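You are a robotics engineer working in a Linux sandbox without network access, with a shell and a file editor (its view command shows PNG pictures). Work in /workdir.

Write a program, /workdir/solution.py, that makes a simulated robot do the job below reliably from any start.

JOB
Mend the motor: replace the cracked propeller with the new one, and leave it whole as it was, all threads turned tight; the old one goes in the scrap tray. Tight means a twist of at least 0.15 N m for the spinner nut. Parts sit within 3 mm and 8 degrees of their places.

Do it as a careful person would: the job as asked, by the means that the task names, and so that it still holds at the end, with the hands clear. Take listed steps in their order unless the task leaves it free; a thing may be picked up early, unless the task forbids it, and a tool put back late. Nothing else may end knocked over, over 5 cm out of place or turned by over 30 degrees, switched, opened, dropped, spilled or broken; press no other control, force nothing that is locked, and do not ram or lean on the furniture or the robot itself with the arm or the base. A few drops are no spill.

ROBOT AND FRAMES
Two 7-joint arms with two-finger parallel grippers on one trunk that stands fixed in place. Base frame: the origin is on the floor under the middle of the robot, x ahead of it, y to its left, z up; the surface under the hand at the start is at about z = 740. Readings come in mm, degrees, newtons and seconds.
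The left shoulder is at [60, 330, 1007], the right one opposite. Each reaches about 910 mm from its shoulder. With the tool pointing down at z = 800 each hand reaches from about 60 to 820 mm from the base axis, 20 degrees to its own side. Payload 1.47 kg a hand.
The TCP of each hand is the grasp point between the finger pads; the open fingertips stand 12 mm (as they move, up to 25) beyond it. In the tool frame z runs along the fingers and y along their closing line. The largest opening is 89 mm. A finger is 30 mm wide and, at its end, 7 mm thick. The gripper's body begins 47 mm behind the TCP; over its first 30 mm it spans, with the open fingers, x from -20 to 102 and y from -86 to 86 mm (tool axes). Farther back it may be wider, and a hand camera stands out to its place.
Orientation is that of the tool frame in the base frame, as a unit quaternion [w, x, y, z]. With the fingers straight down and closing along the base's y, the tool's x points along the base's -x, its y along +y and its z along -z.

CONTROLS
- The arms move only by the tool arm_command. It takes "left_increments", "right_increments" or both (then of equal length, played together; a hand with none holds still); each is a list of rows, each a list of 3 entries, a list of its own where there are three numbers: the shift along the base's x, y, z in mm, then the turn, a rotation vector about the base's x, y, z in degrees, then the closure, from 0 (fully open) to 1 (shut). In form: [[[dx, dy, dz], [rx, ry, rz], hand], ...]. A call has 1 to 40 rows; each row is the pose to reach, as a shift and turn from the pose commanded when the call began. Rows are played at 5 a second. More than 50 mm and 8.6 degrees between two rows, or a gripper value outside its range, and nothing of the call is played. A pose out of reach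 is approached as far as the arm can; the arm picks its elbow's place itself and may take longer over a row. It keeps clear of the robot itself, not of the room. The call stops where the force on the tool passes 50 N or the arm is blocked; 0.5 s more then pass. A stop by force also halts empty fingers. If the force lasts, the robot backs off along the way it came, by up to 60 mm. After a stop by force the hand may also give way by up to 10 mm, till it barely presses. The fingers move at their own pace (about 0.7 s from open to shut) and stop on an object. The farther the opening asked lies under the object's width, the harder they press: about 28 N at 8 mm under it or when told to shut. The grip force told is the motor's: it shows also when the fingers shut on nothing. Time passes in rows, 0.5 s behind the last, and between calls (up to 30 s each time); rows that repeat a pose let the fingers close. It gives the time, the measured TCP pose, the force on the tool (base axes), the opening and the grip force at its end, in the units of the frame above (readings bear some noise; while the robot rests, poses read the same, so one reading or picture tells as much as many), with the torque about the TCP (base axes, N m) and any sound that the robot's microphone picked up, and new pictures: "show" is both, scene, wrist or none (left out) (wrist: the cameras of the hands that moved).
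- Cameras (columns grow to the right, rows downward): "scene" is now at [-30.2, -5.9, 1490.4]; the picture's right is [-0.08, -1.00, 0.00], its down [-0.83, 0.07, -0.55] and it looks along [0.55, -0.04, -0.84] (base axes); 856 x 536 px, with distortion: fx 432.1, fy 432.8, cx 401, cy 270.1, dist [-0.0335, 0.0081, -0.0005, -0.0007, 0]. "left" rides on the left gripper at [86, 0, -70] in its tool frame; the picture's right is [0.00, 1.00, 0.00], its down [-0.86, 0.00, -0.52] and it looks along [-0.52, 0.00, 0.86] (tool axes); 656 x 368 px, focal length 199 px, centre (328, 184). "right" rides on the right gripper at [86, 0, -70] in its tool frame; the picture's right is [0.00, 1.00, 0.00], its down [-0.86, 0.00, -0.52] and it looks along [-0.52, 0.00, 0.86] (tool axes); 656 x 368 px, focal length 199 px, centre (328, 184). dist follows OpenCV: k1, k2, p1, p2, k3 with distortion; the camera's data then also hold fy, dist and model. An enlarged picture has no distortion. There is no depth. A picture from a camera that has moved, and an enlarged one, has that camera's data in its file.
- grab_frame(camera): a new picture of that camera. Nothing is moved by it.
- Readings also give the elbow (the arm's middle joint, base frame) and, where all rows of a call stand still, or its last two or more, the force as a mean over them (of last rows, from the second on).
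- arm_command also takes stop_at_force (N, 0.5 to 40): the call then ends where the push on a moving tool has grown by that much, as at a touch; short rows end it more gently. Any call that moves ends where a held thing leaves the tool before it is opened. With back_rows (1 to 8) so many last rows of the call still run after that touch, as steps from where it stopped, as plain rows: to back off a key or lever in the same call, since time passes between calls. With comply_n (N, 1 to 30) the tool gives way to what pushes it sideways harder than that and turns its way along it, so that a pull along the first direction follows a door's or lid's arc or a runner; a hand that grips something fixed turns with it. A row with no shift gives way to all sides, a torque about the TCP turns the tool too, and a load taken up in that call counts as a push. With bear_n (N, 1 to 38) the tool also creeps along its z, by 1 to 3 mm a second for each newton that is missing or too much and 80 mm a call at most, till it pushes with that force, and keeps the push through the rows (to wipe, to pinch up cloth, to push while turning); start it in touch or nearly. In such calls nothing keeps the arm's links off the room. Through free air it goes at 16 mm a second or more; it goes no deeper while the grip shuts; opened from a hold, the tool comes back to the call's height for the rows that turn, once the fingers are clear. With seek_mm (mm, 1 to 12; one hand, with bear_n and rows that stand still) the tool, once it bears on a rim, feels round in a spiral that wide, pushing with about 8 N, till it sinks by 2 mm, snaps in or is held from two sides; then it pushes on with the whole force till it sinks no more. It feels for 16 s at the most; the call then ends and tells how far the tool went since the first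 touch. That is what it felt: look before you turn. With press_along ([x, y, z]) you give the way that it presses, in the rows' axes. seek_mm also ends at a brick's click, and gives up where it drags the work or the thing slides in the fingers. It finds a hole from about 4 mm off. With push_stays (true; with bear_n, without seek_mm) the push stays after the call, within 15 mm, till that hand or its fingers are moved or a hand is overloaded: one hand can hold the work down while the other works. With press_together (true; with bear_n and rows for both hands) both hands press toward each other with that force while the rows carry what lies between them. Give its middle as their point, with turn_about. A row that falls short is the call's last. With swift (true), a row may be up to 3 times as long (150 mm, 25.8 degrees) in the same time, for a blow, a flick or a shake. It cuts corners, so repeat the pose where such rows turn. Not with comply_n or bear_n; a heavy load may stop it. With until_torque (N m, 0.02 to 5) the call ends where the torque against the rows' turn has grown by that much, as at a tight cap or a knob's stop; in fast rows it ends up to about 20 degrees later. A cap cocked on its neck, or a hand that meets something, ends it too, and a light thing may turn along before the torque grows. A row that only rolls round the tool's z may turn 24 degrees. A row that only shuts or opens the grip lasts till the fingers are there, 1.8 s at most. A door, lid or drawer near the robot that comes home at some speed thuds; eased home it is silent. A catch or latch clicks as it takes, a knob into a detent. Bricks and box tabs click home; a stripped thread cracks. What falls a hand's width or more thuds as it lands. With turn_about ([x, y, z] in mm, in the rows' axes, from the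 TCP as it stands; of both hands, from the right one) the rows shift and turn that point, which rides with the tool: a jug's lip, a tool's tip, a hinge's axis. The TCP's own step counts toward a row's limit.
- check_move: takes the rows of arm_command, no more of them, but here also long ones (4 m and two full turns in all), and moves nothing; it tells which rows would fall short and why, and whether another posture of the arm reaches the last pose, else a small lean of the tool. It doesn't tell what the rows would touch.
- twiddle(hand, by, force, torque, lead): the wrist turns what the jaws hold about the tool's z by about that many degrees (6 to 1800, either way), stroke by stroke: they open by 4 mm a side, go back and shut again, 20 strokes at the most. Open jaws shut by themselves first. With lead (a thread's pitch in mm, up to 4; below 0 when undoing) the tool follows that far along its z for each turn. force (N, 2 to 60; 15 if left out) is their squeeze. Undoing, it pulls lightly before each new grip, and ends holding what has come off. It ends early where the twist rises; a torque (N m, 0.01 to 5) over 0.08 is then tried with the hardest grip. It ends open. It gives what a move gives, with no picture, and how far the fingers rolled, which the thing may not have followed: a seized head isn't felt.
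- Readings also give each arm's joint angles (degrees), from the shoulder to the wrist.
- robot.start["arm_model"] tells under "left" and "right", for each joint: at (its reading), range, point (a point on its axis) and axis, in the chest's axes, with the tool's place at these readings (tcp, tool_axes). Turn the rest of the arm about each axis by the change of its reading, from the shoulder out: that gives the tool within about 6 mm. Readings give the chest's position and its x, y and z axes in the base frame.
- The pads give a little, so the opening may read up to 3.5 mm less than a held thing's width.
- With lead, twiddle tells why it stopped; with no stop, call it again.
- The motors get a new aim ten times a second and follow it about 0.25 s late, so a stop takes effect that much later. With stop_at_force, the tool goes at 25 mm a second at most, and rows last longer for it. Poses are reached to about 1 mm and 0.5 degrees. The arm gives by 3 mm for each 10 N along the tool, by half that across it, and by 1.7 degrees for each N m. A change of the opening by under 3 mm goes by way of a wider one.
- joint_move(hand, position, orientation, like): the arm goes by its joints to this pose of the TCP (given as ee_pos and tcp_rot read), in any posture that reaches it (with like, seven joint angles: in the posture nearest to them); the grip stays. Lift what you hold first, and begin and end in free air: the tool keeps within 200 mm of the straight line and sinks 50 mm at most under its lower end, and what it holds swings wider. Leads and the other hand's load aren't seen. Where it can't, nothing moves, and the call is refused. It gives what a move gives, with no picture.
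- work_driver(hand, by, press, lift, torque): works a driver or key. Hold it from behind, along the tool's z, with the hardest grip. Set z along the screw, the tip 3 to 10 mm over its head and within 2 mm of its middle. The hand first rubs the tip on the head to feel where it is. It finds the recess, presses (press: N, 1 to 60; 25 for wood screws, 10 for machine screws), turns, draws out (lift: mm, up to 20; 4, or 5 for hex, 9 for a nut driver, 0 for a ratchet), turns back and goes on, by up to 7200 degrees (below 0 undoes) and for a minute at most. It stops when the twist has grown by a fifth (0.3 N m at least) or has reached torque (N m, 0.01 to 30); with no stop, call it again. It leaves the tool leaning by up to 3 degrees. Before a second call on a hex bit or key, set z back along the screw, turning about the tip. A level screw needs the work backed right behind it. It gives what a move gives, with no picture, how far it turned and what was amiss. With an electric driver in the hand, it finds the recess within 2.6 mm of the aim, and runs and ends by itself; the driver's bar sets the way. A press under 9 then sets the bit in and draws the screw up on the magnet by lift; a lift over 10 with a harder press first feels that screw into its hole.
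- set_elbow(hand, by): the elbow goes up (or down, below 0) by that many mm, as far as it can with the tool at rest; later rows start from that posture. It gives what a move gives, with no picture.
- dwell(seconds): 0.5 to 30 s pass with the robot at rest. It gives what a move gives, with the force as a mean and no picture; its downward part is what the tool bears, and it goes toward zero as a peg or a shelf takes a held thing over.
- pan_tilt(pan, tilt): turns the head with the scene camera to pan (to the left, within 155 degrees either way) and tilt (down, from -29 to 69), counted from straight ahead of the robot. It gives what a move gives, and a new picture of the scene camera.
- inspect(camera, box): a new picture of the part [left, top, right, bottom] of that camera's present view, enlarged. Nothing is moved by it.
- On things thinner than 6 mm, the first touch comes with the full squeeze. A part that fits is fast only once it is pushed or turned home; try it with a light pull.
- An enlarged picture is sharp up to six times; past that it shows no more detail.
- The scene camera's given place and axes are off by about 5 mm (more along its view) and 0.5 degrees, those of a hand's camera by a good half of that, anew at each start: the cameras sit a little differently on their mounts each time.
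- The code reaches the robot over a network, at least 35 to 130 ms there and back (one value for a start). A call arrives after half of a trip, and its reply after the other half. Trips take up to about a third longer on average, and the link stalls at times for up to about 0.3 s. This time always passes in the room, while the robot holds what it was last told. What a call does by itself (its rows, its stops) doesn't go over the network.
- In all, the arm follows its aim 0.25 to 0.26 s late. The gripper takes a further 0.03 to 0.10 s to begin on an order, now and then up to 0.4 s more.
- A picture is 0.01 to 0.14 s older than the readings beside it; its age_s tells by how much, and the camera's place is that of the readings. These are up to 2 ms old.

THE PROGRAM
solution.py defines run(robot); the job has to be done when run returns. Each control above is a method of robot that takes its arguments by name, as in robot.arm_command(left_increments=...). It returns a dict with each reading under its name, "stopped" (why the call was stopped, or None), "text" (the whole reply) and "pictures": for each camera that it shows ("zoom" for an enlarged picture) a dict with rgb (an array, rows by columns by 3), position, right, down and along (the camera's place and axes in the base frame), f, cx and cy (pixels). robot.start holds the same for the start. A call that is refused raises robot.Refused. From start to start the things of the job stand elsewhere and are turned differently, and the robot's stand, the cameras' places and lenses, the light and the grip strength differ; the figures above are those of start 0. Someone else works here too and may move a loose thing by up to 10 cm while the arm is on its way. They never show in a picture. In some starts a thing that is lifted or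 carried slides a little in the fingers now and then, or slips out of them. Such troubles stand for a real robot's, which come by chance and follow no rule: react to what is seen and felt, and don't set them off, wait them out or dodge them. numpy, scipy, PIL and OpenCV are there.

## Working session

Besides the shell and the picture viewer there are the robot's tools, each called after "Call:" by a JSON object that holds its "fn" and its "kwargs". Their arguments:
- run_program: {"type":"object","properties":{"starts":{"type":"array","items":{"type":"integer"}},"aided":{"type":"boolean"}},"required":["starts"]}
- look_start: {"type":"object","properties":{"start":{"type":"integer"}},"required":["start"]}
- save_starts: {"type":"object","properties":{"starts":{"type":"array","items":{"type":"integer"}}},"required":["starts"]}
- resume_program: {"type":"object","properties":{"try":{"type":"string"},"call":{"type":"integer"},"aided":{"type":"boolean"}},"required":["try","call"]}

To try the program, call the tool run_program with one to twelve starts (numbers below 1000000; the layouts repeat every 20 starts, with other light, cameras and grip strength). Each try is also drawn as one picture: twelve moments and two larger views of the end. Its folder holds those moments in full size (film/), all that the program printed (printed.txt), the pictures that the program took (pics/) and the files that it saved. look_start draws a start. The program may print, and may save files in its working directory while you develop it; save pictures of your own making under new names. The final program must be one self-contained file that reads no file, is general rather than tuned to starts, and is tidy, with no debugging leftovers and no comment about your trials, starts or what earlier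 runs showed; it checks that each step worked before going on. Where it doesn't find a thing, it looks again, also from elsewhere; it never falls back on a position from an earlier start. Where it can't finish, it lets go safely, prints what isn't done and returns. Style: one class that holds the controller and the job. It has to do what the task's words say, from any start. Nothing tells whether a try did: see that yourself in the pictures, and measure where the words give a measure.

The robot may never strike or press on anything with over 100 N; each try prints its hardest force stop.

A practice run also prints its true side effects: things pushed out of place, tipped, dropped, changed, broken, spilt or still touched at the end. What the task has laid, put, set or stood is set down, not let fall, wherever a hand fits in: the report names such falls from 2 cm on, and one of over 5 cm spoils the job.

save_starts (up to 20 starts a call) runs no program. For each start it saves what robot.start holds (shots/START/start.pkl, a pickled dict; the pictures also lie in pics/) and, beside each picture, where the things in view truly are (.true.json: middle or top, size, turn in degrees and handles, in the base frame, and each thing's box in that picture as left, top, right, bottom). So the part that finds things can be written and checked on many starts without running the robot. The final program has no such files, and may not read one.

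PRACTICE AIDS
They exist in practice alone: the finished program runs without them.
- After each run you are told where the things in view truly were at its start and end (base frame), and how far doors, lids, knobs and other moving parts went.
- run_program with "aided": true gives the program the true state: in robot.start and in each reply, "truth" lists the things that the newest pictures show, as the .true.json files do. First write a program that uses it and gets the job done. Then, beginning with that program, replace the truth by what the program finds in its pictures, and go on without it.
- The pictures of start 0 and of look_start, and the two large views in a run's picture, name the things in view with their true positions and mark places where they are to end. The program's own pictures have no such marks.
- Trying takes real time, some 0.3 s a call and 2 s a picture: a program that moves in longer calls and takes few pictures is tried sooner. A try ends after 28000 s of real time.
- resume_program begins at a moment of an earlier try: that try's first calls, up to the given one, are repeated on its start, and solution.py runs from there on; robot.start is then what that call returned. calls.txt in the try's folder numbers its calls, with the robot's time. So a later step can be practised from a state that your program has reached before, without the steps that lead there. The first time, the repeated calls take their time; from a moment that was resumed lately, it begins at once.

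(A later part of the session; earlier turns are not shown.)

Call:
{"fn": "run_program", "kwargs": {"starts": [410,411,412,413,414,415,416,417,418,419,420,421], "aided": true}}

```text
start 410: the program ran to its end; ended at 556 s after 147 calls; force stops 0; side effects: none; picture: runs/037_start410/film.png
truly, at the start (base frame, mm): new propeller middle [323.0, 150.0, 746.0], turned -149.0 degrees; spinner nut middle [415.0, -20.0, 822.0], turned -90.0 degrees; cracked propeller middle [415.0, -20.0, 800.0], turned -90.0 degrees; scrap top [385.0, -195.0, 744.0], turned -90.0 degrees; scrap tray middle [385.0, -195.0, 752.0], turned -90.0 degrees; plywood rib middle [430.0, -359.0, 763.0], turned -90.0 degrees; plywood rib middle [430.0, -385.0, 763.0], turned -90.0 degrees; end rib middle [430.0, -411.0, 763.0], turned -90.0 degrees; plywood rib middle [430.0, -437.0, 763.0], turned -90.0 degrees; plywood rib middle [430.0, -463.0, 763.0], turned -90.0 degrees; servo wheel middle [385.0, 350.0, 745.0], turned -90.0 degrees; gear cover middle [470.0, 335.0, 751.0], turned -90.0 degrees; plywood rib middle [430.0, -489.0, 763.0], turned -90.0 degrees; end rib middle [430.0, -515.0, 763.0], turned -90.0 degrees; plywood rib middle [430.0, -541.0, 763.0], turned -90.0 degrees
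truly, at the end (base frame, mm): new propeller middle [415.0, -19.0, 800.0], turned -90.0 degrees; spinner nut middle [415.0, -20.0, 822.0], turned -119.0 degrees; cracked propeller middle [385.0, -194.0, 750.0], turned -178.0 degrees; scrap top [385.0, -195.0, 744.0], turned -90.0 degrees; plywood rib middle [430.0, -541.0, 763.0], turned -90.0 degrees; end rib middle [430.0, -515.0, 763.0], turned -90.0 degrees; plywood rib middle [430.0, -489.0, 763.0], turned -90.0 degrees; plywood rib middle [430.0, -463.0, 763.0], turned -90.0 degrees; plywood rib middle [430.0, -437.0, 763.0], turned -90.0 degrees; end rib middle [430.0, -411.0, 763.0], turned -90.0 degrees; plywood rib middle [430.0, -385.0, 763.0], turned -90.0 degrees; plywood rib middle [430.0, -359.0, 763.0], turned -90.0 degrees; servo wheel middle [385.0, 350.0, 745.0], turned -90.0 degrees; leaflet middle [664.0, 470.0, 873.0], turned -90.0 degrees
The motor is mended.

start 411: the program ran to its end; ended at 586 s after 175 calls; force stops 0; side effects: none; picture: runs/037_start411/film.png
truly, at the start (base frame, mm): new propeller middle [519.0, 318.0, 746.0], turned 13.0 degrees; spinner nut middle [515.0, 80.0, 822.0], turned -90.0 degrees; cracked propeller middle [515.0, 80.0, 800.0], turned -90.0 degrees; scrap top [485.0, -95.0, 744.0], turned -90.0 degrees; scrap tray middle [485.0, -95.0, 752.0], turned -90.0 degrees; plywood rib middle [530.0, -259.0, 763.0], turned -90.0 degrees; servo wheel middle [485.0, 450.0, 745.0], turned -90.0 degrees; plywood rib middle [530.0, -285.0, 763.0], turned -90.0 degrees; gear cover middle [570.0, 435.0, 751.0], turned -90.0 degrees; end rib middle [530.0, -311.0, 763.0], turned -90.0 degrees; plywood rib middle [530.0, -337.0, 763.0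], turned -90.0 degrees; plywood rib middle [530.0, -363.0, 763.0], turned -90.0 degrees
truly, at the end (base frame, mm): new propeller middle [515.0, 81.0, 800.0], turned 90.0 degrees; spinner nut middle [515.0, 80.0, 822.0], turned -91.0 degrees; cracked propeller middle [485.0, -94.0, 750.0], turned 174.0 degrees; scrap top [485.0, -95.0, 744.0], turned -90.0 degrees; servo wheel middle [485.0, 450.0, 745.0], turned -90.0 degrees; plywood rib middle [530.0, -441.0, 763.0], turned -90.0 degrees; end rib middle [530.0, -415.0, 763.0], turned -90.0 degrees; plywood rib middle [530.0, -389.0, 763.0], turned -90.0 degrees; plywood rib middle [530.0, -363.0, 763.0], turned -90.0 degrees
The motor is mended.

start 412: the program ran to its end; ended at 571 s after 148 calls; force stops 0; side effects: none; picture: runs/037_start412/film.png
truly, at the start (base frame, mm): new propeller middle [390.0, 128.0, 746.0], turned -174.0 degrees; spinner nut middle [415.0, -70.0, 822.0], turned -90.0 degrees; cracked propeller middle [415.0, -70.0, 800.0], turned -90.0 degrees; scrap top [385.0, -245.0, 744.0], turned -90.0 degrees; scrap tray middle [385.0, -245.0, 752.0], turned -90.0 degrees; plywood rib middle [430.0, -409.0, 763.0], turned -90.0 degrees; plywood rib middle [430.0, -435.0, 763.0], turned -90.0 degrees; leaflet middle [715.0, -136.0, 873.0], turned -88.0 degrees; gear cover middle [470.0, 285.0, 751.0], turned -90.0 degrees; end rib middle [430.0, -461.0, 763.0], turned -90.0 degrees; plywood rib middle [430.0, -487.0, 763.0], turned -90.0 degrees; servo wheel middle [385.0, 300.0, 745.0], turned -90.0 degrees; plywood rib middle [430.0, -513.0, 763.0], turned -90.0 degrees; plywood rib middle [430.0, -539.0, 763.0], turned -90.0 degrees; end rib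 middle [430.0, -565.0, 763.0], turned -90.0 degrees; leaflet middle [664.0, 420.0, 873.0], turned -90.0 degrees
truly, at the end (base frame, mm): new propeller middle [415.0, -69.0, 800.0], turned 88.0 degrees; spinner nut middle [415.0, -70.0, 822.0], turned 71.0 degrees; cracked propeller middle [386.0, -244.0, 750.0], turned 168.0 degrees; scrap top [385.0, -245.0, 744.0], turned -90.0 degrees; plywood rib middle [430.0, -591.0, 763.0], turned -90.0 degrees; end rib middle [430.0, -565.0, 763.0], turned -90.0 degrees; plywood rib middle [430.0, -539.0, 763.0], turned -90.0 degrees; plywood rib middle [430.0, -513.0, 763.0], turned -90.0 degrees; plywood rib middle [430.0, -487.0, 763.0], turned -90.0 degrees; end rib middle [430.0, -461.0, 763.0], turned -90.0 degrees; plywood rib middle [430.0, -435.0, 763.0], turned -90.0 degrees; plywood rib middle [430.0, -409.0, 763.0], turned -90.0 degrees
The motor is mended.

start 413: the program ran to its end; ended at 582 s after 159 calls; force stops 0; side effects: none; picture: runs/037_start413/film.png
truly, at the start (base frame, mm): new propeller middle [440.0, -163.0, 746.0], turned 177.0 degrees; spinner nut middle [415.0, -70.0, 822.0], turned -90.0 degrees; cracked propeller middle [415.0, -70.0, 800.0], turned -90.0 degrees; scrap top [385.0, -245.0, 744.0], turned -90.0 degrees; plywood rib middle [430.0, -435.0, 763.0], turned -90.0 degrees; end rib middle [430.0, -461.0, 763.0], turned -90.0 degrees; plywood rib middle [430.0, -409.0, 763.0], turned -90.0 degrees; plywood rib middle [430.0, -487.0, 763.0], turned -90.0 degrees; plywood rib middle [430.0, -513.0, 763.0], turned -90.0 degrees; plywood rib middle [430.0, -539.0, 763.0], turned -90.0 degrees; end rib middle [430.0, -565.0, 763.0], turned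 -90.0 degrees; plywood rib middle [430.0, -591.0, 763.0], turned -90.0 degrees; leaflet middle [666.0, -92.0, 873.0], turned -89.0 degrees; scrap tray middle [385.0, -245.0, 752.0], turned -90.0 degrees; gear cover middle [470.0, 285.0, 751.0], turned -90.0 degrees; servo wheel middle [385.0, 300.0, 745.0], turned -90.0 degrees
truly, at the end (base frame, mm): new propeller middle [415.0, -70.0, 800.0], turned -90.0 degrees; spinner nut middle [415.0, -70.0, 822.0], turned -110.0 degrees; cracked propeller middle [385.0, -245.0, 750.0], turned 178.0 degrees; scrap top [385.0, -245.0, 744.0], turned -90.0 degrees; plywood rib middle [430.0, -591.0, 763.0], turned -90.0 degrees; end rib middle [430.0, -565.0, 763.0], turned -90.0 degrees; plywood rib middle [430.0, -539.0, 763.0], turned -90.0 degrees; plywood rib middle [430.0, -513.0, 763.0], turned -90.0 degrees; plywood rib middle [430.0, -487.0, 763.0], turned -90.0 degrees; end rib middle [430.0, -461.0, 763.0], turned -90.0 degrees; plywood rib middle [430.0, -435.0, 763.0], turned -90.0 degrees; plywood rib middle [430.0, -409.0, 763.0], turned -90.0 degrees
The motor is mended.

start 414: the program ran to its end; ended at 566 s after 165 calls; force stops 0; side effects: none; picture: runs/037_start414/film.png
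truly, at the start (base frame, mm): new propeller middle [371.0, -32.0, 746.0], turned 84.0 degrees; spinner nut middle [515.0, -70.0, 822.0], turned -90.0 degrees; cracked propeller middle [515.0, -70.0, 800.0], turned -90.0 degrees; scrap top [485.0, -245.0, 744.0], turned -90.0 degrees; servo wheel middle [485.0, 300.0, 745.0], turned -90.0 degrees; gear cover middle [570.0, 285.0, 751.0], turned -90.0 degrees; plywood rib middle [530.0, -409.0, 763.0], turned -90.0 degrees; plywood rib middle [530.0, -435.0, 763.0], turned -90.0 degrees; end rib middle [530.0, -461.0, 763.0], turned -90.0 degrees; plywood rib middle [530.0, -487.0, 763.0], turned -90.0 degrees; scrap tray middle [485.0, -245.0, 752.0], turned -90.0 degrees; plywood rib middle [530.0, -513.0, 763.0], turned -90.0 degrees; plywood rib middle [530.0, -539.0, 763.0], turned -90.0 degrees; end rib middle [530.0, -565.0, 763.0], turned -90.0 degrees; leaflet middle [787.0, -106.0, 873.0], turned -92.0 degrees; plywood rib middle [530.0, -591.0, 763.0], turned -90.0 degrees
truly, at the end (base frame, mm): new propeller middle [515.0, -70.0, 800.0], turned 90.0 degrees; spinner nut middle [515.0, -70.0, 822.0], turned -126.0 degrees; cracked propeller middle [485.0, -245.0, 750.0], turned -178.0 degrees; scrap top [485.0, -245.0, 744.0], turned -90.0 degrees; plywood rib middle [530.0, -591.0, 763.0], turned -90.0 degrees; end rib middle [530.0, -565.0, 763.0], turned -90.0 degrees; plywood rib middle [530.0, -539.0, 763.0], turned -90.0 degrees; plywood rib middle [530.0, -513.0, 763.0], turned -90.0 degrees; plywood rib middle [530.0, -487.0, 763.0], turned -90.0 degrees; end rib middle [530.0, -461.0, 763.0], turned -90.0 degrees; plywood rib middle [530.0, -435.0, 763.0], turned -90.0 degrees; plywood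 rib middle [530.0, -409.0, 763.0], turned -90.0 degrees
The motor is mended.

start 415: the program ran to its end; ended at 565 s after 146 calls; force stops 0; side effects: none; picture: runs/037_start415/film.png
truly, at the start (base frame, mm): new propeller middle [349.0, 61.0, 746.0], turned 48.0 degrees; spinner nut middle [415.0, -120.0, 822.0], turned -90.0 degrees; cracked propeller middle [415.0, -120.0, 800.0], turned -90.0 degrees; scrap top [385.0, -295.0, 744.0], turned -90.0 degrees; plywood rib middle [430.0, -459.0, 763.0], turned -90.0 degrees; plywood rib middle [430.0, -485.0, 763.0], turned -90.0 degrees; end rib middle [430.0, -511.0, 763.0], turned -90.0 degrees; plywood rib middle [430.0, -537.0, 763.0], turned -90.0 degrees; plywood rib middle [430.0, -563.0, 763.0], turned -90.0 degrees; plywood rib middle [430.0, -589.0, 763.0], turned -90.0 degrees; scrap tray middle [385.0, -295.0, 752.0], turned -90.0 degrees; end rib middle [430.0, -615.0, 763.0], turned -90.0 degrees; plywood rib middle [430.0, -641.0, 763.0], turned -90.0 degrees; leaflet middle [637.0, -186.0, 873.0], turned -95.0 degrees; gear cover middle [470.0, 235.0, 751.0], turned -90.0 degrees; servo wheel middle [385.0, 250.0, 745.0], turned -90.0 degrees
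truly, at the end (base frame, mm): new propeller middle [415.0, -120.0, 800.0], turned 90.0 degrees; spinner nut middle [415.0, -120.0, 822.0], turned 44.0 degrees; cracked propeller middle [385.0, -294.0, 750.0], turned 178.0 degrees; scrap top [385.0, -295.0, 744.0], turned -90.0 degrees; plywood rib middle [430.0, -589.0, 763.0], turned -90.0 degrees; plywood rib middle [430.0, -563.0, 763.0], turned -90.0 degrees; end rib middle [430.0, -615.0, 763.0], turned -90.0 degrees; plywood rib middle [430.0, -537.0, 763.0], turned -90.0 degrees; plywood rib middle [430.0, -641.0, 763.0], turned -90.0 degrees; end rib middle [430.0, -511.0, 763.0], turned -90.0 degrees; plywood rib middle [430.0, -485.0, 763.0], turned -90.0 degrees; plywood rib middle [430.0, -459.0, 763.0], turned -90.0 degrees
The motor is mended.

start 416: the program ran to its end; ended at 563 s after 159 calls; force stops 0; side effects: none; picture: runs/037_start416/film.png
truly, at the start (base frame, mm): new propeller middle [304.0, 197.0, 746.0], turned -161.0 degrees; spinner nut middle [415.0, 30.0, 822.0], turned -90.0 degrees; cracked propeller middle [415.0, 30.0, 800.0], turned -90.0 degrees; scrap top [323.0, 17.0, 744.0], turned 177.0 degrees; leaflet middle [576.0, -15.0, 873.0], turned -90.0 degrees; scrap tray middle [323.0, 17.0, 752.0], turned 177.0 degrees; plywood rib middle [430.0, -309.0, 763.0], turned -90.0 degrees; plywood rib middle [430.0, -335.0, 763.0], turned -90.0 degrees; end rib middle [430.0, -361.0, 763.0], turned -90.0 degrees; plywood rib middle [430.0, -387.0, 763.0], turned -90.0 degrees; servo wheel middle [385.0, 400.0, 745.0], turned -90.0 degrees; gear cover middle [470.0, 385.0, 751.0], turned -90.0 degrees; plywood rib middle [430.0, -413.0, 763.0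], turned -90.0 degrees
truly, at the end (base frame, mm): new propeller middle [414.0, 30.0, 800.0], turned -92.0 degrees; spinner nut middle [415.0, 30.0, 822.0], turned -138.0 degrees; cracked propeller middle [322.0, 19.0, 750.0], turned -94.0 degrees; scrap top [323.0, 17.0, 744.0], turned 177.0 degrees; plywood rib middle [430.0, -491.0, 763.0], turned -90.0 degrees; end rib middle [430.0, -465.0, 763.0], turned -90.0 degrees; plywood rib middle [430.0, -439.0, 763.0], turned -90.0 degrees; plywood rib middle [430.0, -413.0, 763.0], turned -90.0 degrees; plywood rib middle [430.0, -387.0, 763.0], turned -90.0 degrees; servo wheel middle [385.0, 400.0, 745.0], turned -90.0 degrees; end rib middle [430.0, -361.0, 763.0], turned -90.0 degrees; gear cover middle [470.0, 385.0, 751.0], turned -90.0 degrees; plywood rib middle [430.0, -335.0, 763.0], turned -90.0 degrees; leaflet middle [663.0, 520.0, 873.0], turned -90.0 degrees; plywood rib middle [430.0, -309.0, 763.0], turned -90.0 degrees
The motor is mended.

start 417: the program ran to its end; ended at 552 s after 150 calls; force stops 0; side effects: none; picture: runs/037_start417/film.png
truly, at the start (base frame, mm): new propeller middle [396.0, 44.0, 746.0], turned 86.0 degrees; spinner nut middle [515.0, -20.0, 822.0], turned -90.0 degrees; cracked propeller middle [515.0, -20.0, 800.0], turned -90.0 degrees; scrap top [485.0, -195.0, 744.0], turned -90.0 degrees; plywood rib middle [530.0, -359.0, 763.0], turned -90.0 degrees; plywood rib middle [530.0, -385.0, 763.0], turned -90.0 degrees; scrap tray middle [485.0, -195.0, 752.0], turned -90.0 degrees; end rib middle [530.0, -411.0, 763.0], turned -90.0 degrees; plywood rib middle [530.0, -437.0, 763.0], turned -90.0 degrees; plywood rib middle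 [530.0, -463.0, 763.0], turned -90.0 degrees; plywood rib middle [530.0, -489.0, 763.0], turned -90.0 degrees; end rib middle [530.0, -515.0, 763.0], turned -90.0 degrees; servo wheel middle [485.0, 350.0, 745.0], turned -90.0 degrees; plywood rib middle [530.0, -541.0, 763.0], turned -90.0 degrees; gear cover middle [570.0, 335.0, 751.0], turned -90.0 degrees
truly, at the end (base frame, mm): new propeller middle [516.0, -20.0, 800.0], turned 90.0 degrees; spinner nut middle [515.0, -20.0, 822.0], turned -112.0 degrees; cracked propeller middle [485.0, -194.0, 750.0], turned 178.0 degrees; scrap top [485.0, -195.0, 744.0], turned -90.0 degrees; plywood rib middle [530.0, -541.0, 763.0], turned -90.0 degrees; end rib middle [530.0, -515.0, 763.0], turned -90.0 degrees; plywood rib middle [530.0, -489.0, 763.0], turned -90.0 degrees; plywood rib middle [530.0, -463.0, 763.0], turned -90.0 degrees; plywood rib middle [530.0, -437.0, 763.0], turned -90.0 degrees; end rib middle [530.0, -411.0, 763.0], turned -90.0 degrees; plywood rib middle [530.0, -385.0, 763.0], turned -90.0 degrees
The motor is mended.

start 418: the program ran to its end; ended at 633 s after 192 calls; force stops 0; side effects: none; picture: runs/037_start418/film.png
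truly, at the start (base frame, mm): new propeller middle [447.0, 199.0, 746.0], turned -10.0 degrees; spinner nut middle [415.0, -20.0, 822.0], turned -90.0 degrees; cracked propeller middle [415.0, -20.0, 800.0], turned -90.0 degrees; scrap top [385.0, -195.0, 744.0], turned -90.0 degrees; plywood rib middle [430.0, -359.0, 763.0], turned -90.0 degrees; plywood rib middle [430.0, -385.0, 763.0], turned -90.0 degrees; end rib middle [430.0, -411.0, 763.0], turned -90.0 degrees; leaflet middle [674.0, -96.0, 873.0], turned -101.0 degrees; plywood rib middle [430.0, -437.0, 763.0], turned -90.0 degrees; plywood rib middle [430.0, -463.0, 763.0], turned -90.0 degrees; plywood rib middle [430.0, -489.0, 763.0], turned -90.0 degrees; gear cover middle [470.0, 335.0, 751.0], turned -90.0 degrees; scrap tray middle [385.0, -195.0, 752.0], turned -90.0 degrees; end rib middle [430.0, -515.0, 763.0], turned -90.0 degrees; servo wheel middle [385.0, 350.0, 745.0], turned -90.0 degrees; plywood rib middle [430.0, -541.0, 763.0], turned -90.0 degrees
truly, at the end (base frame, mm): new propeller middle [415.0, -20.0, 800.0], turned -91.0 degrees; spinner nut middle [415.0, -20.0, 822.0], turned -90.0 degrees; cracked propeller middle [385.0, -195.0, 750.0], turned 176.0 degrees; scrap top [385.0, -195.0, 744.0], turned -90.0 degrees; plywood rib middle [430.0, -541.0, 763.0], turned -90.0 degrees; end rib middle [430.0, -515.0, 763.0], turned -90.0 degrees; plywood rib middle [430.0, -489.0, 763.0], turned -90.0 degrees; plywood rib middle [430.0, -463.0, 763.0], turned -90.0 degrees; plywood rib middle [430.0, -437.0, 763.0], turned -90.0 degrees; end rib middle [430.0, -411.0, 763.0], turned -90.0 degrees; plywood rib middle [430.0, -385.0, 763.0], turned -90.0 degrees; plywood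 rib middle [430.0, -359.0, 763.0], turned -90.0 degrees; servo wheel middle [385.0, 350.0, 745.0], turned -90.0 degrees; leaflet middle [664.0, 470.0, 873.0], turned -90.0 degrees
Setback: the new propeller slipped out of the fingers
The motor is mended.

start 419: the program ran to its end; ended at 654 s after 211 calls; force stops 0; side effects: none; picture: runs/037_start419/film.png
truly, at the start (base frame, mm): new propeller middle [456.0, 158.0, 746.0], turned -143.0 degrees; spinner nut middle [565.0, 30.0, 822.0], turned -90.0 degrees; cracked propeller middle [565.0, 30.0, 800.0], turned -90.0 degrees; scrap top [535.0, -145.0, 744.0], turned -90.0 degrees; scrap tray middle [535.0, -145.0, 752.0], turned -90.0 degrees; plywood rib middle [580.0, -309.0, 763.0], turned -90.0 degrees; plywood rib middle [580.0, -335.0, 763.0], turned -90.0 degrees
truly, at the end (base frame, mm): new propeller middle [565.0, 30.0, 800.0], turned 89.0 degrees; spinner nut middle [565.0, 30.0, 822.0], turned 86.0 degrees; cracked propeller middle [535.0, -145.0, 750.0], turned -178.0 degrees; scrap top [535.0, -145.0, 744.0], turned -90.0 degrees; plywood rib middle [580.0, -491.0, 763.0], turned -90.0 degrees; end rib middle [580.0, -465.0, 763.0], turned -90.0 degrees; plywood rib middle [580.0, -439.0, 763.0], turned -90.0 degrees
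Setback: the nut slipped out of the fingers
The motor is mended.

start 420: the program ran to its end; ended at 597 s after 172 calls; force stops 0; side effects: none; picture: runs/037_start420/film.png
truly, at the start (base frame, mm): new propeller middle [425.0, 166.0, 746.0], turned 122.0 degrees; spinner nut middle [465.0, -20.0, 822.0], turned -90.0 degrees; cracked propeller middle [465.0, -20.0, 800.0], turned -90.0 degrees; scrap top [435.0, -195.0, 744.0], turned -90.0 degrees; scrap tray middle [435.0, -195.0, 752.0], turned -90.0 degrees; plywood rib middle [480.0, -359.0, 763.0], turned -90.0 degrees; plywood rib middle [480.0, -385.0, 763.0], turned -90.0 degrees; end rib middle [480.0, -411.0, 763.0], turned -90.0 degrees; plywood rib middle [480.0, -437.0, 763.0], turned -90.0 degrees; plywood rib middle [480.0, -463.0, 763.0], turned -90.0 degrees; plywood rib middle [480.0, -489.0, 763.0], turned -90.0 degrees; servo wheel middle [435.0, 350.0, 745.0], turned -90.0 degrees; leaflet middle [771.0, -78.0, 873.0], turned -102.0 degrees; end rib middle [480.0, -515.0, 763.0], turned -90.0 degrees; gear cover middle [520.0, 335.0, 751.0], turned -90.0 degrees
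truly, at the end (base frame, mm): new propeller middle [466.0, -20.0, 800.0], turned 88.0 degrees; spinner nut middle [465.0, -20.0, 822.0], turned -86.0 degrees; cracked propeller middle [436.0, -193.0, 750.0], turned 178.0 degrees; scrap top [435.0, -195.0, 744.0], turned -90.0 degrees; plywood rib middle [480.0, -541.0, 763.0], turned -90.0 degrees; end rib middle [480.0, -515.0, 763.0], turned -90.0 degrees; plywood rib middle [480.0, -489.0, 763.0], turned -90.0 degrees; plywood rib middle [480.0, -463.0, 763.0], turned -90.0 degrees; plywood rib middle [480.0, -437.0, 763.0], turned -90.0 degrees; end rib middle [480.0, -411.0, 763.0], turned -90.0 degrees; plywood rib middle [480.0, -385.0, 763.0], turned -90.0 degrees; plywood rib middle [480.0, -359.0, 763.0], turned -90.0 degrees; servo wheel middle [435.0, 350.0, 745.0], turned -90.0 degrees
Setback: the nut slipped out of the fingers
The motor is mended.

start 421: the program ran to its end; ended at 546 s after 150 calls; force stops 0; side effects: none; picture: runs/037_start421/film.png
truly, at the start (base frame, mm): new propeller middle [476.0, 55.0, 746.0], turned 24.0 degrees; spinner nut middle [465.0, -70.0, 822.0], turned -90.0 degrees; cracked propeller middle [465.0, -70.0, 800.0], turned -90.0 degrees; scrap top [435.0, -245.0, 744.0], turned -90.0 degrees; scrap tray middle [435.0, -245.0, 752.0], turned -90.0 degrees; gear cover middle [520.0, 285.0, 751.0], turned -90.0 degrees; servo wheel middle [435.0, 300.0, 745.0], turned -90.0 degrees; plywood rib middle [480.0, -409.0, 763.0], turned -90.0 degrees; plywood rib middle [480.0, -435.0, 763.0], turned -90.0 degrees; end rib middle [480.0, -461.0, 763.0], turned -90.0 degrees; plywood rib middle [480.0, -487.0, 763.0], turned -90.0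 degrees; leaflet middle [730.0, -180.0, 873.0], turned -76.0 degrees; plywood rib middle [480.0, -513.0, 763.0], turned -90.0 degrees; plywood rib middle [480.0, -539.0, 763.0], turned -90.0 degrees
truly, at the end (base frame, mm): new propeller middle [465.0, -69.0, 800.0], turned 89.0 degrees; spinner nut middle [465.0, -70.0, 822.0], turned -109.0 degrees; cracked propeller middle [435.0, -246.0, 750.0], turned -174.0 degrees; scrap top [435.0, -245.0, 744.0], turned -90.0 degrees; plywood rib middle [480.0, -591.0, 763.0], turned -90.0 degrees; end rib middle [480.0, -565.0, 763.0], turned -90.0 degrees; plywood rib middle [480.0, -539.0, 763.0], turned -90.0 degrees; plywood rib middle [480.0, -513.0, 763.0], turned -90.0 degrees; plywood rib middle [480.0, -487.0, 763.0], turned -90.0 degrees; end rib middle [480.0, -461.0, 763.0], turned -90.0 degrees; plywood rib middle [480.0, -435.0, 763.0], turned -90.0 degrees; plywood rib middle [480.0, -409.0, 763.0], turned -90.0 degrees
The motor is mended.
```

```bash
cd /workdir && for d in runs/037_start4*; do echo -n "$(basename $d): "; grep "twiddle" $d/log.txt | tail -1 | sed -E 's/ +/ /g' | cut -c1-420; done
```

```text
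037_start410: #135 twiddle {'by': 1080, 'force': 20, 'torque': 0.22, 'lead': 1.0} r 536.4 [415.2 -19.8 833.3] y-48.7 [0. 0.3] F [-0.3, -0.9, -0.1] Tz -0.02 o 38.0 0.0 j7 -83.1 ['fingers rolled: 2.0', 'strokes: 2', 'stopped: the twist at the wrist rose to the torque asked for']
037_start411: #160 twiddle {'by': 1080, 'force': 20, 'torque': 0.22, 'lead': 1.0} l 565.1 [515.3 79.8 835.5] y69.5 [ 0.8 -0.5] F [0.8, -0.2, 0.0] Tz -0.02 o 38.2 0.0 j7 -72.7 ['fingers rolled: 1047.0', 'strokes: 8', 'stopped: the twist at the wrist rose to the torque asked for']
037_start412: #136 twiddle {'by': 1080, 'force': 20, 'torque': 0.22, 'lead': 1.0} r 549.1 [415.4 -69.9 833.8] y-177.7 [0.3 0.2] F [0.3, 0.4, 0.9] Tz 0.0 o 38.0 0.1 j7 36.7 ['fingers rolled: 1047.0', 'strokes: 8', 'stopped: the twist at the wrist rose to the torque asked for']
037_start413: #147 twiddle {'by': 1080, 'force': 20, 'torque': 0.22, 'lead': 1.0} r 559.9 [414.4 -69.8 832.8] y-178.2 [0.2 0.3] F [0.3, -0.2, -0.7] Tz -0.03 o 37.7 0.0 j7 37.2 ['fingers rolled: 1046.0', 'strokes: 8', 'stopped: the twist at the wrist rose to the torque asked for']
037_start414: #151 twiddle {'by': 1080, 'force': 20, 'torque': 0.22, 'lead': 1.0} r 545.8 [514.8 -69.5 833.7] y-56.3 [-0.2 0.3] F [0.4, 0.0, -0.9] Tz 0.0 o 39.0 0.0 j7 -84.3 ['fingers rolled: 11.0', 'strokes: 2', 'stopped: the twist at the wrist rose to the torque asked for']
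037_start415: #134 twiddle {'by': 1080, 'force': 20, 'torque': 0.22, 'lead': 1.0} r 544.9 [ 415. -120. 831.8] y-158.3 [-0.2 0.7] F [-0.1, -0.1, 0.2] Tz -0.01 o 37.3 0.0 j7 9.4 ['fingers rolled: 1039.0', 'strokes: 8', 'stopped: the twist at the wrist rose to the torque asked for']
037_start416: #147 twiddle {'by': 1080, 'force': 20, 'torque': 0.22, 'lead': 1.0} l 544.1 [415.3 30.4 833.3] y63.1 [0.2 0.1] F [-0.3, -0.5, -1.2] Tz -0.02 o 38.2 0.1 j7 -69.7 ['fingers rolled: 1056.0', 'strokes: 8', 'stopped: the twist at the wrist rose to the torque asked for']
037_start417: #137 twiddle {'by': 1080, 'force': 20, 'torque': 0.22, 'lead': 1.0} r 529.8 [515.1 -19.3 833.5] y-221.9 [ 0.7 -0.3] F [-0.1, -0.9, -0.6] Tz -0.01 o 38.1 0.0 j7 69.3 ['fingers rolled: 1042.0', 'strokes: 8', 'stopped: the twist at the wrist rose to the torque asked for']
037_start418: #181 twiddle {'by': 1080, 'force': 20, 'torque': 0.22, 'lead': 1.0} l 614.3 [414.9 -19.5 835.1] y68.6 [-1. -0.2] F [-0.7, -0.9, -0.4] Tz -0.01 o 38.1 0.1 j7 -56.5 ['fingers rolled: 1040.0', 'strokes: 8', 'stopped: the twist at the wrist rose to the torque asked for']
037_start419: #198 twiddle {'by': 1080, 'force': 20, 'torque': 0.22, 'lead': 1.0} r 631.6 [565.4 30. 832.3] y-163.4 [-0.1 -0.5] F [0.4, 0.3, -0.3] Tz 0.01 o 38.1 0.0 j7 22.6 ['fingers rolled: 1055.0', 'strokes: 8', 'stopped: the twist at the wrist rose to the torque asked for']
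037_start420: #158 twiddle {'by': 1080, 'force': 20, 'torque': 0.22, 'lead': 1.0} r 574.5 [465.4 -19.8 834.1] y-154.7 [-0.1 0.5] F [-0.5, -0.5, -0.2] Tz 0.02 o 38.9 0.2 j7 16.8 ['fingers rolled: 1033.0', 'strokes: 8', 'stopped: the twist at the wrist rose to the torque asked for']
037_start421: #138 twiddle {'by': 1080, 'force': 20, 'torque': 0.22, 'lead': 1.0} r 525.9 [465.3 -69.9 833.6] y-176.3 [-0.2 0.2] F [0.8, -0.5, -0.8] Tz 0.01 o 37.6 0.1 j7 32.0 ['fingers rolled: 1046.0', 'strokes: 8', 'stopped: the twist at the wrist rose to the torque asked for']
```

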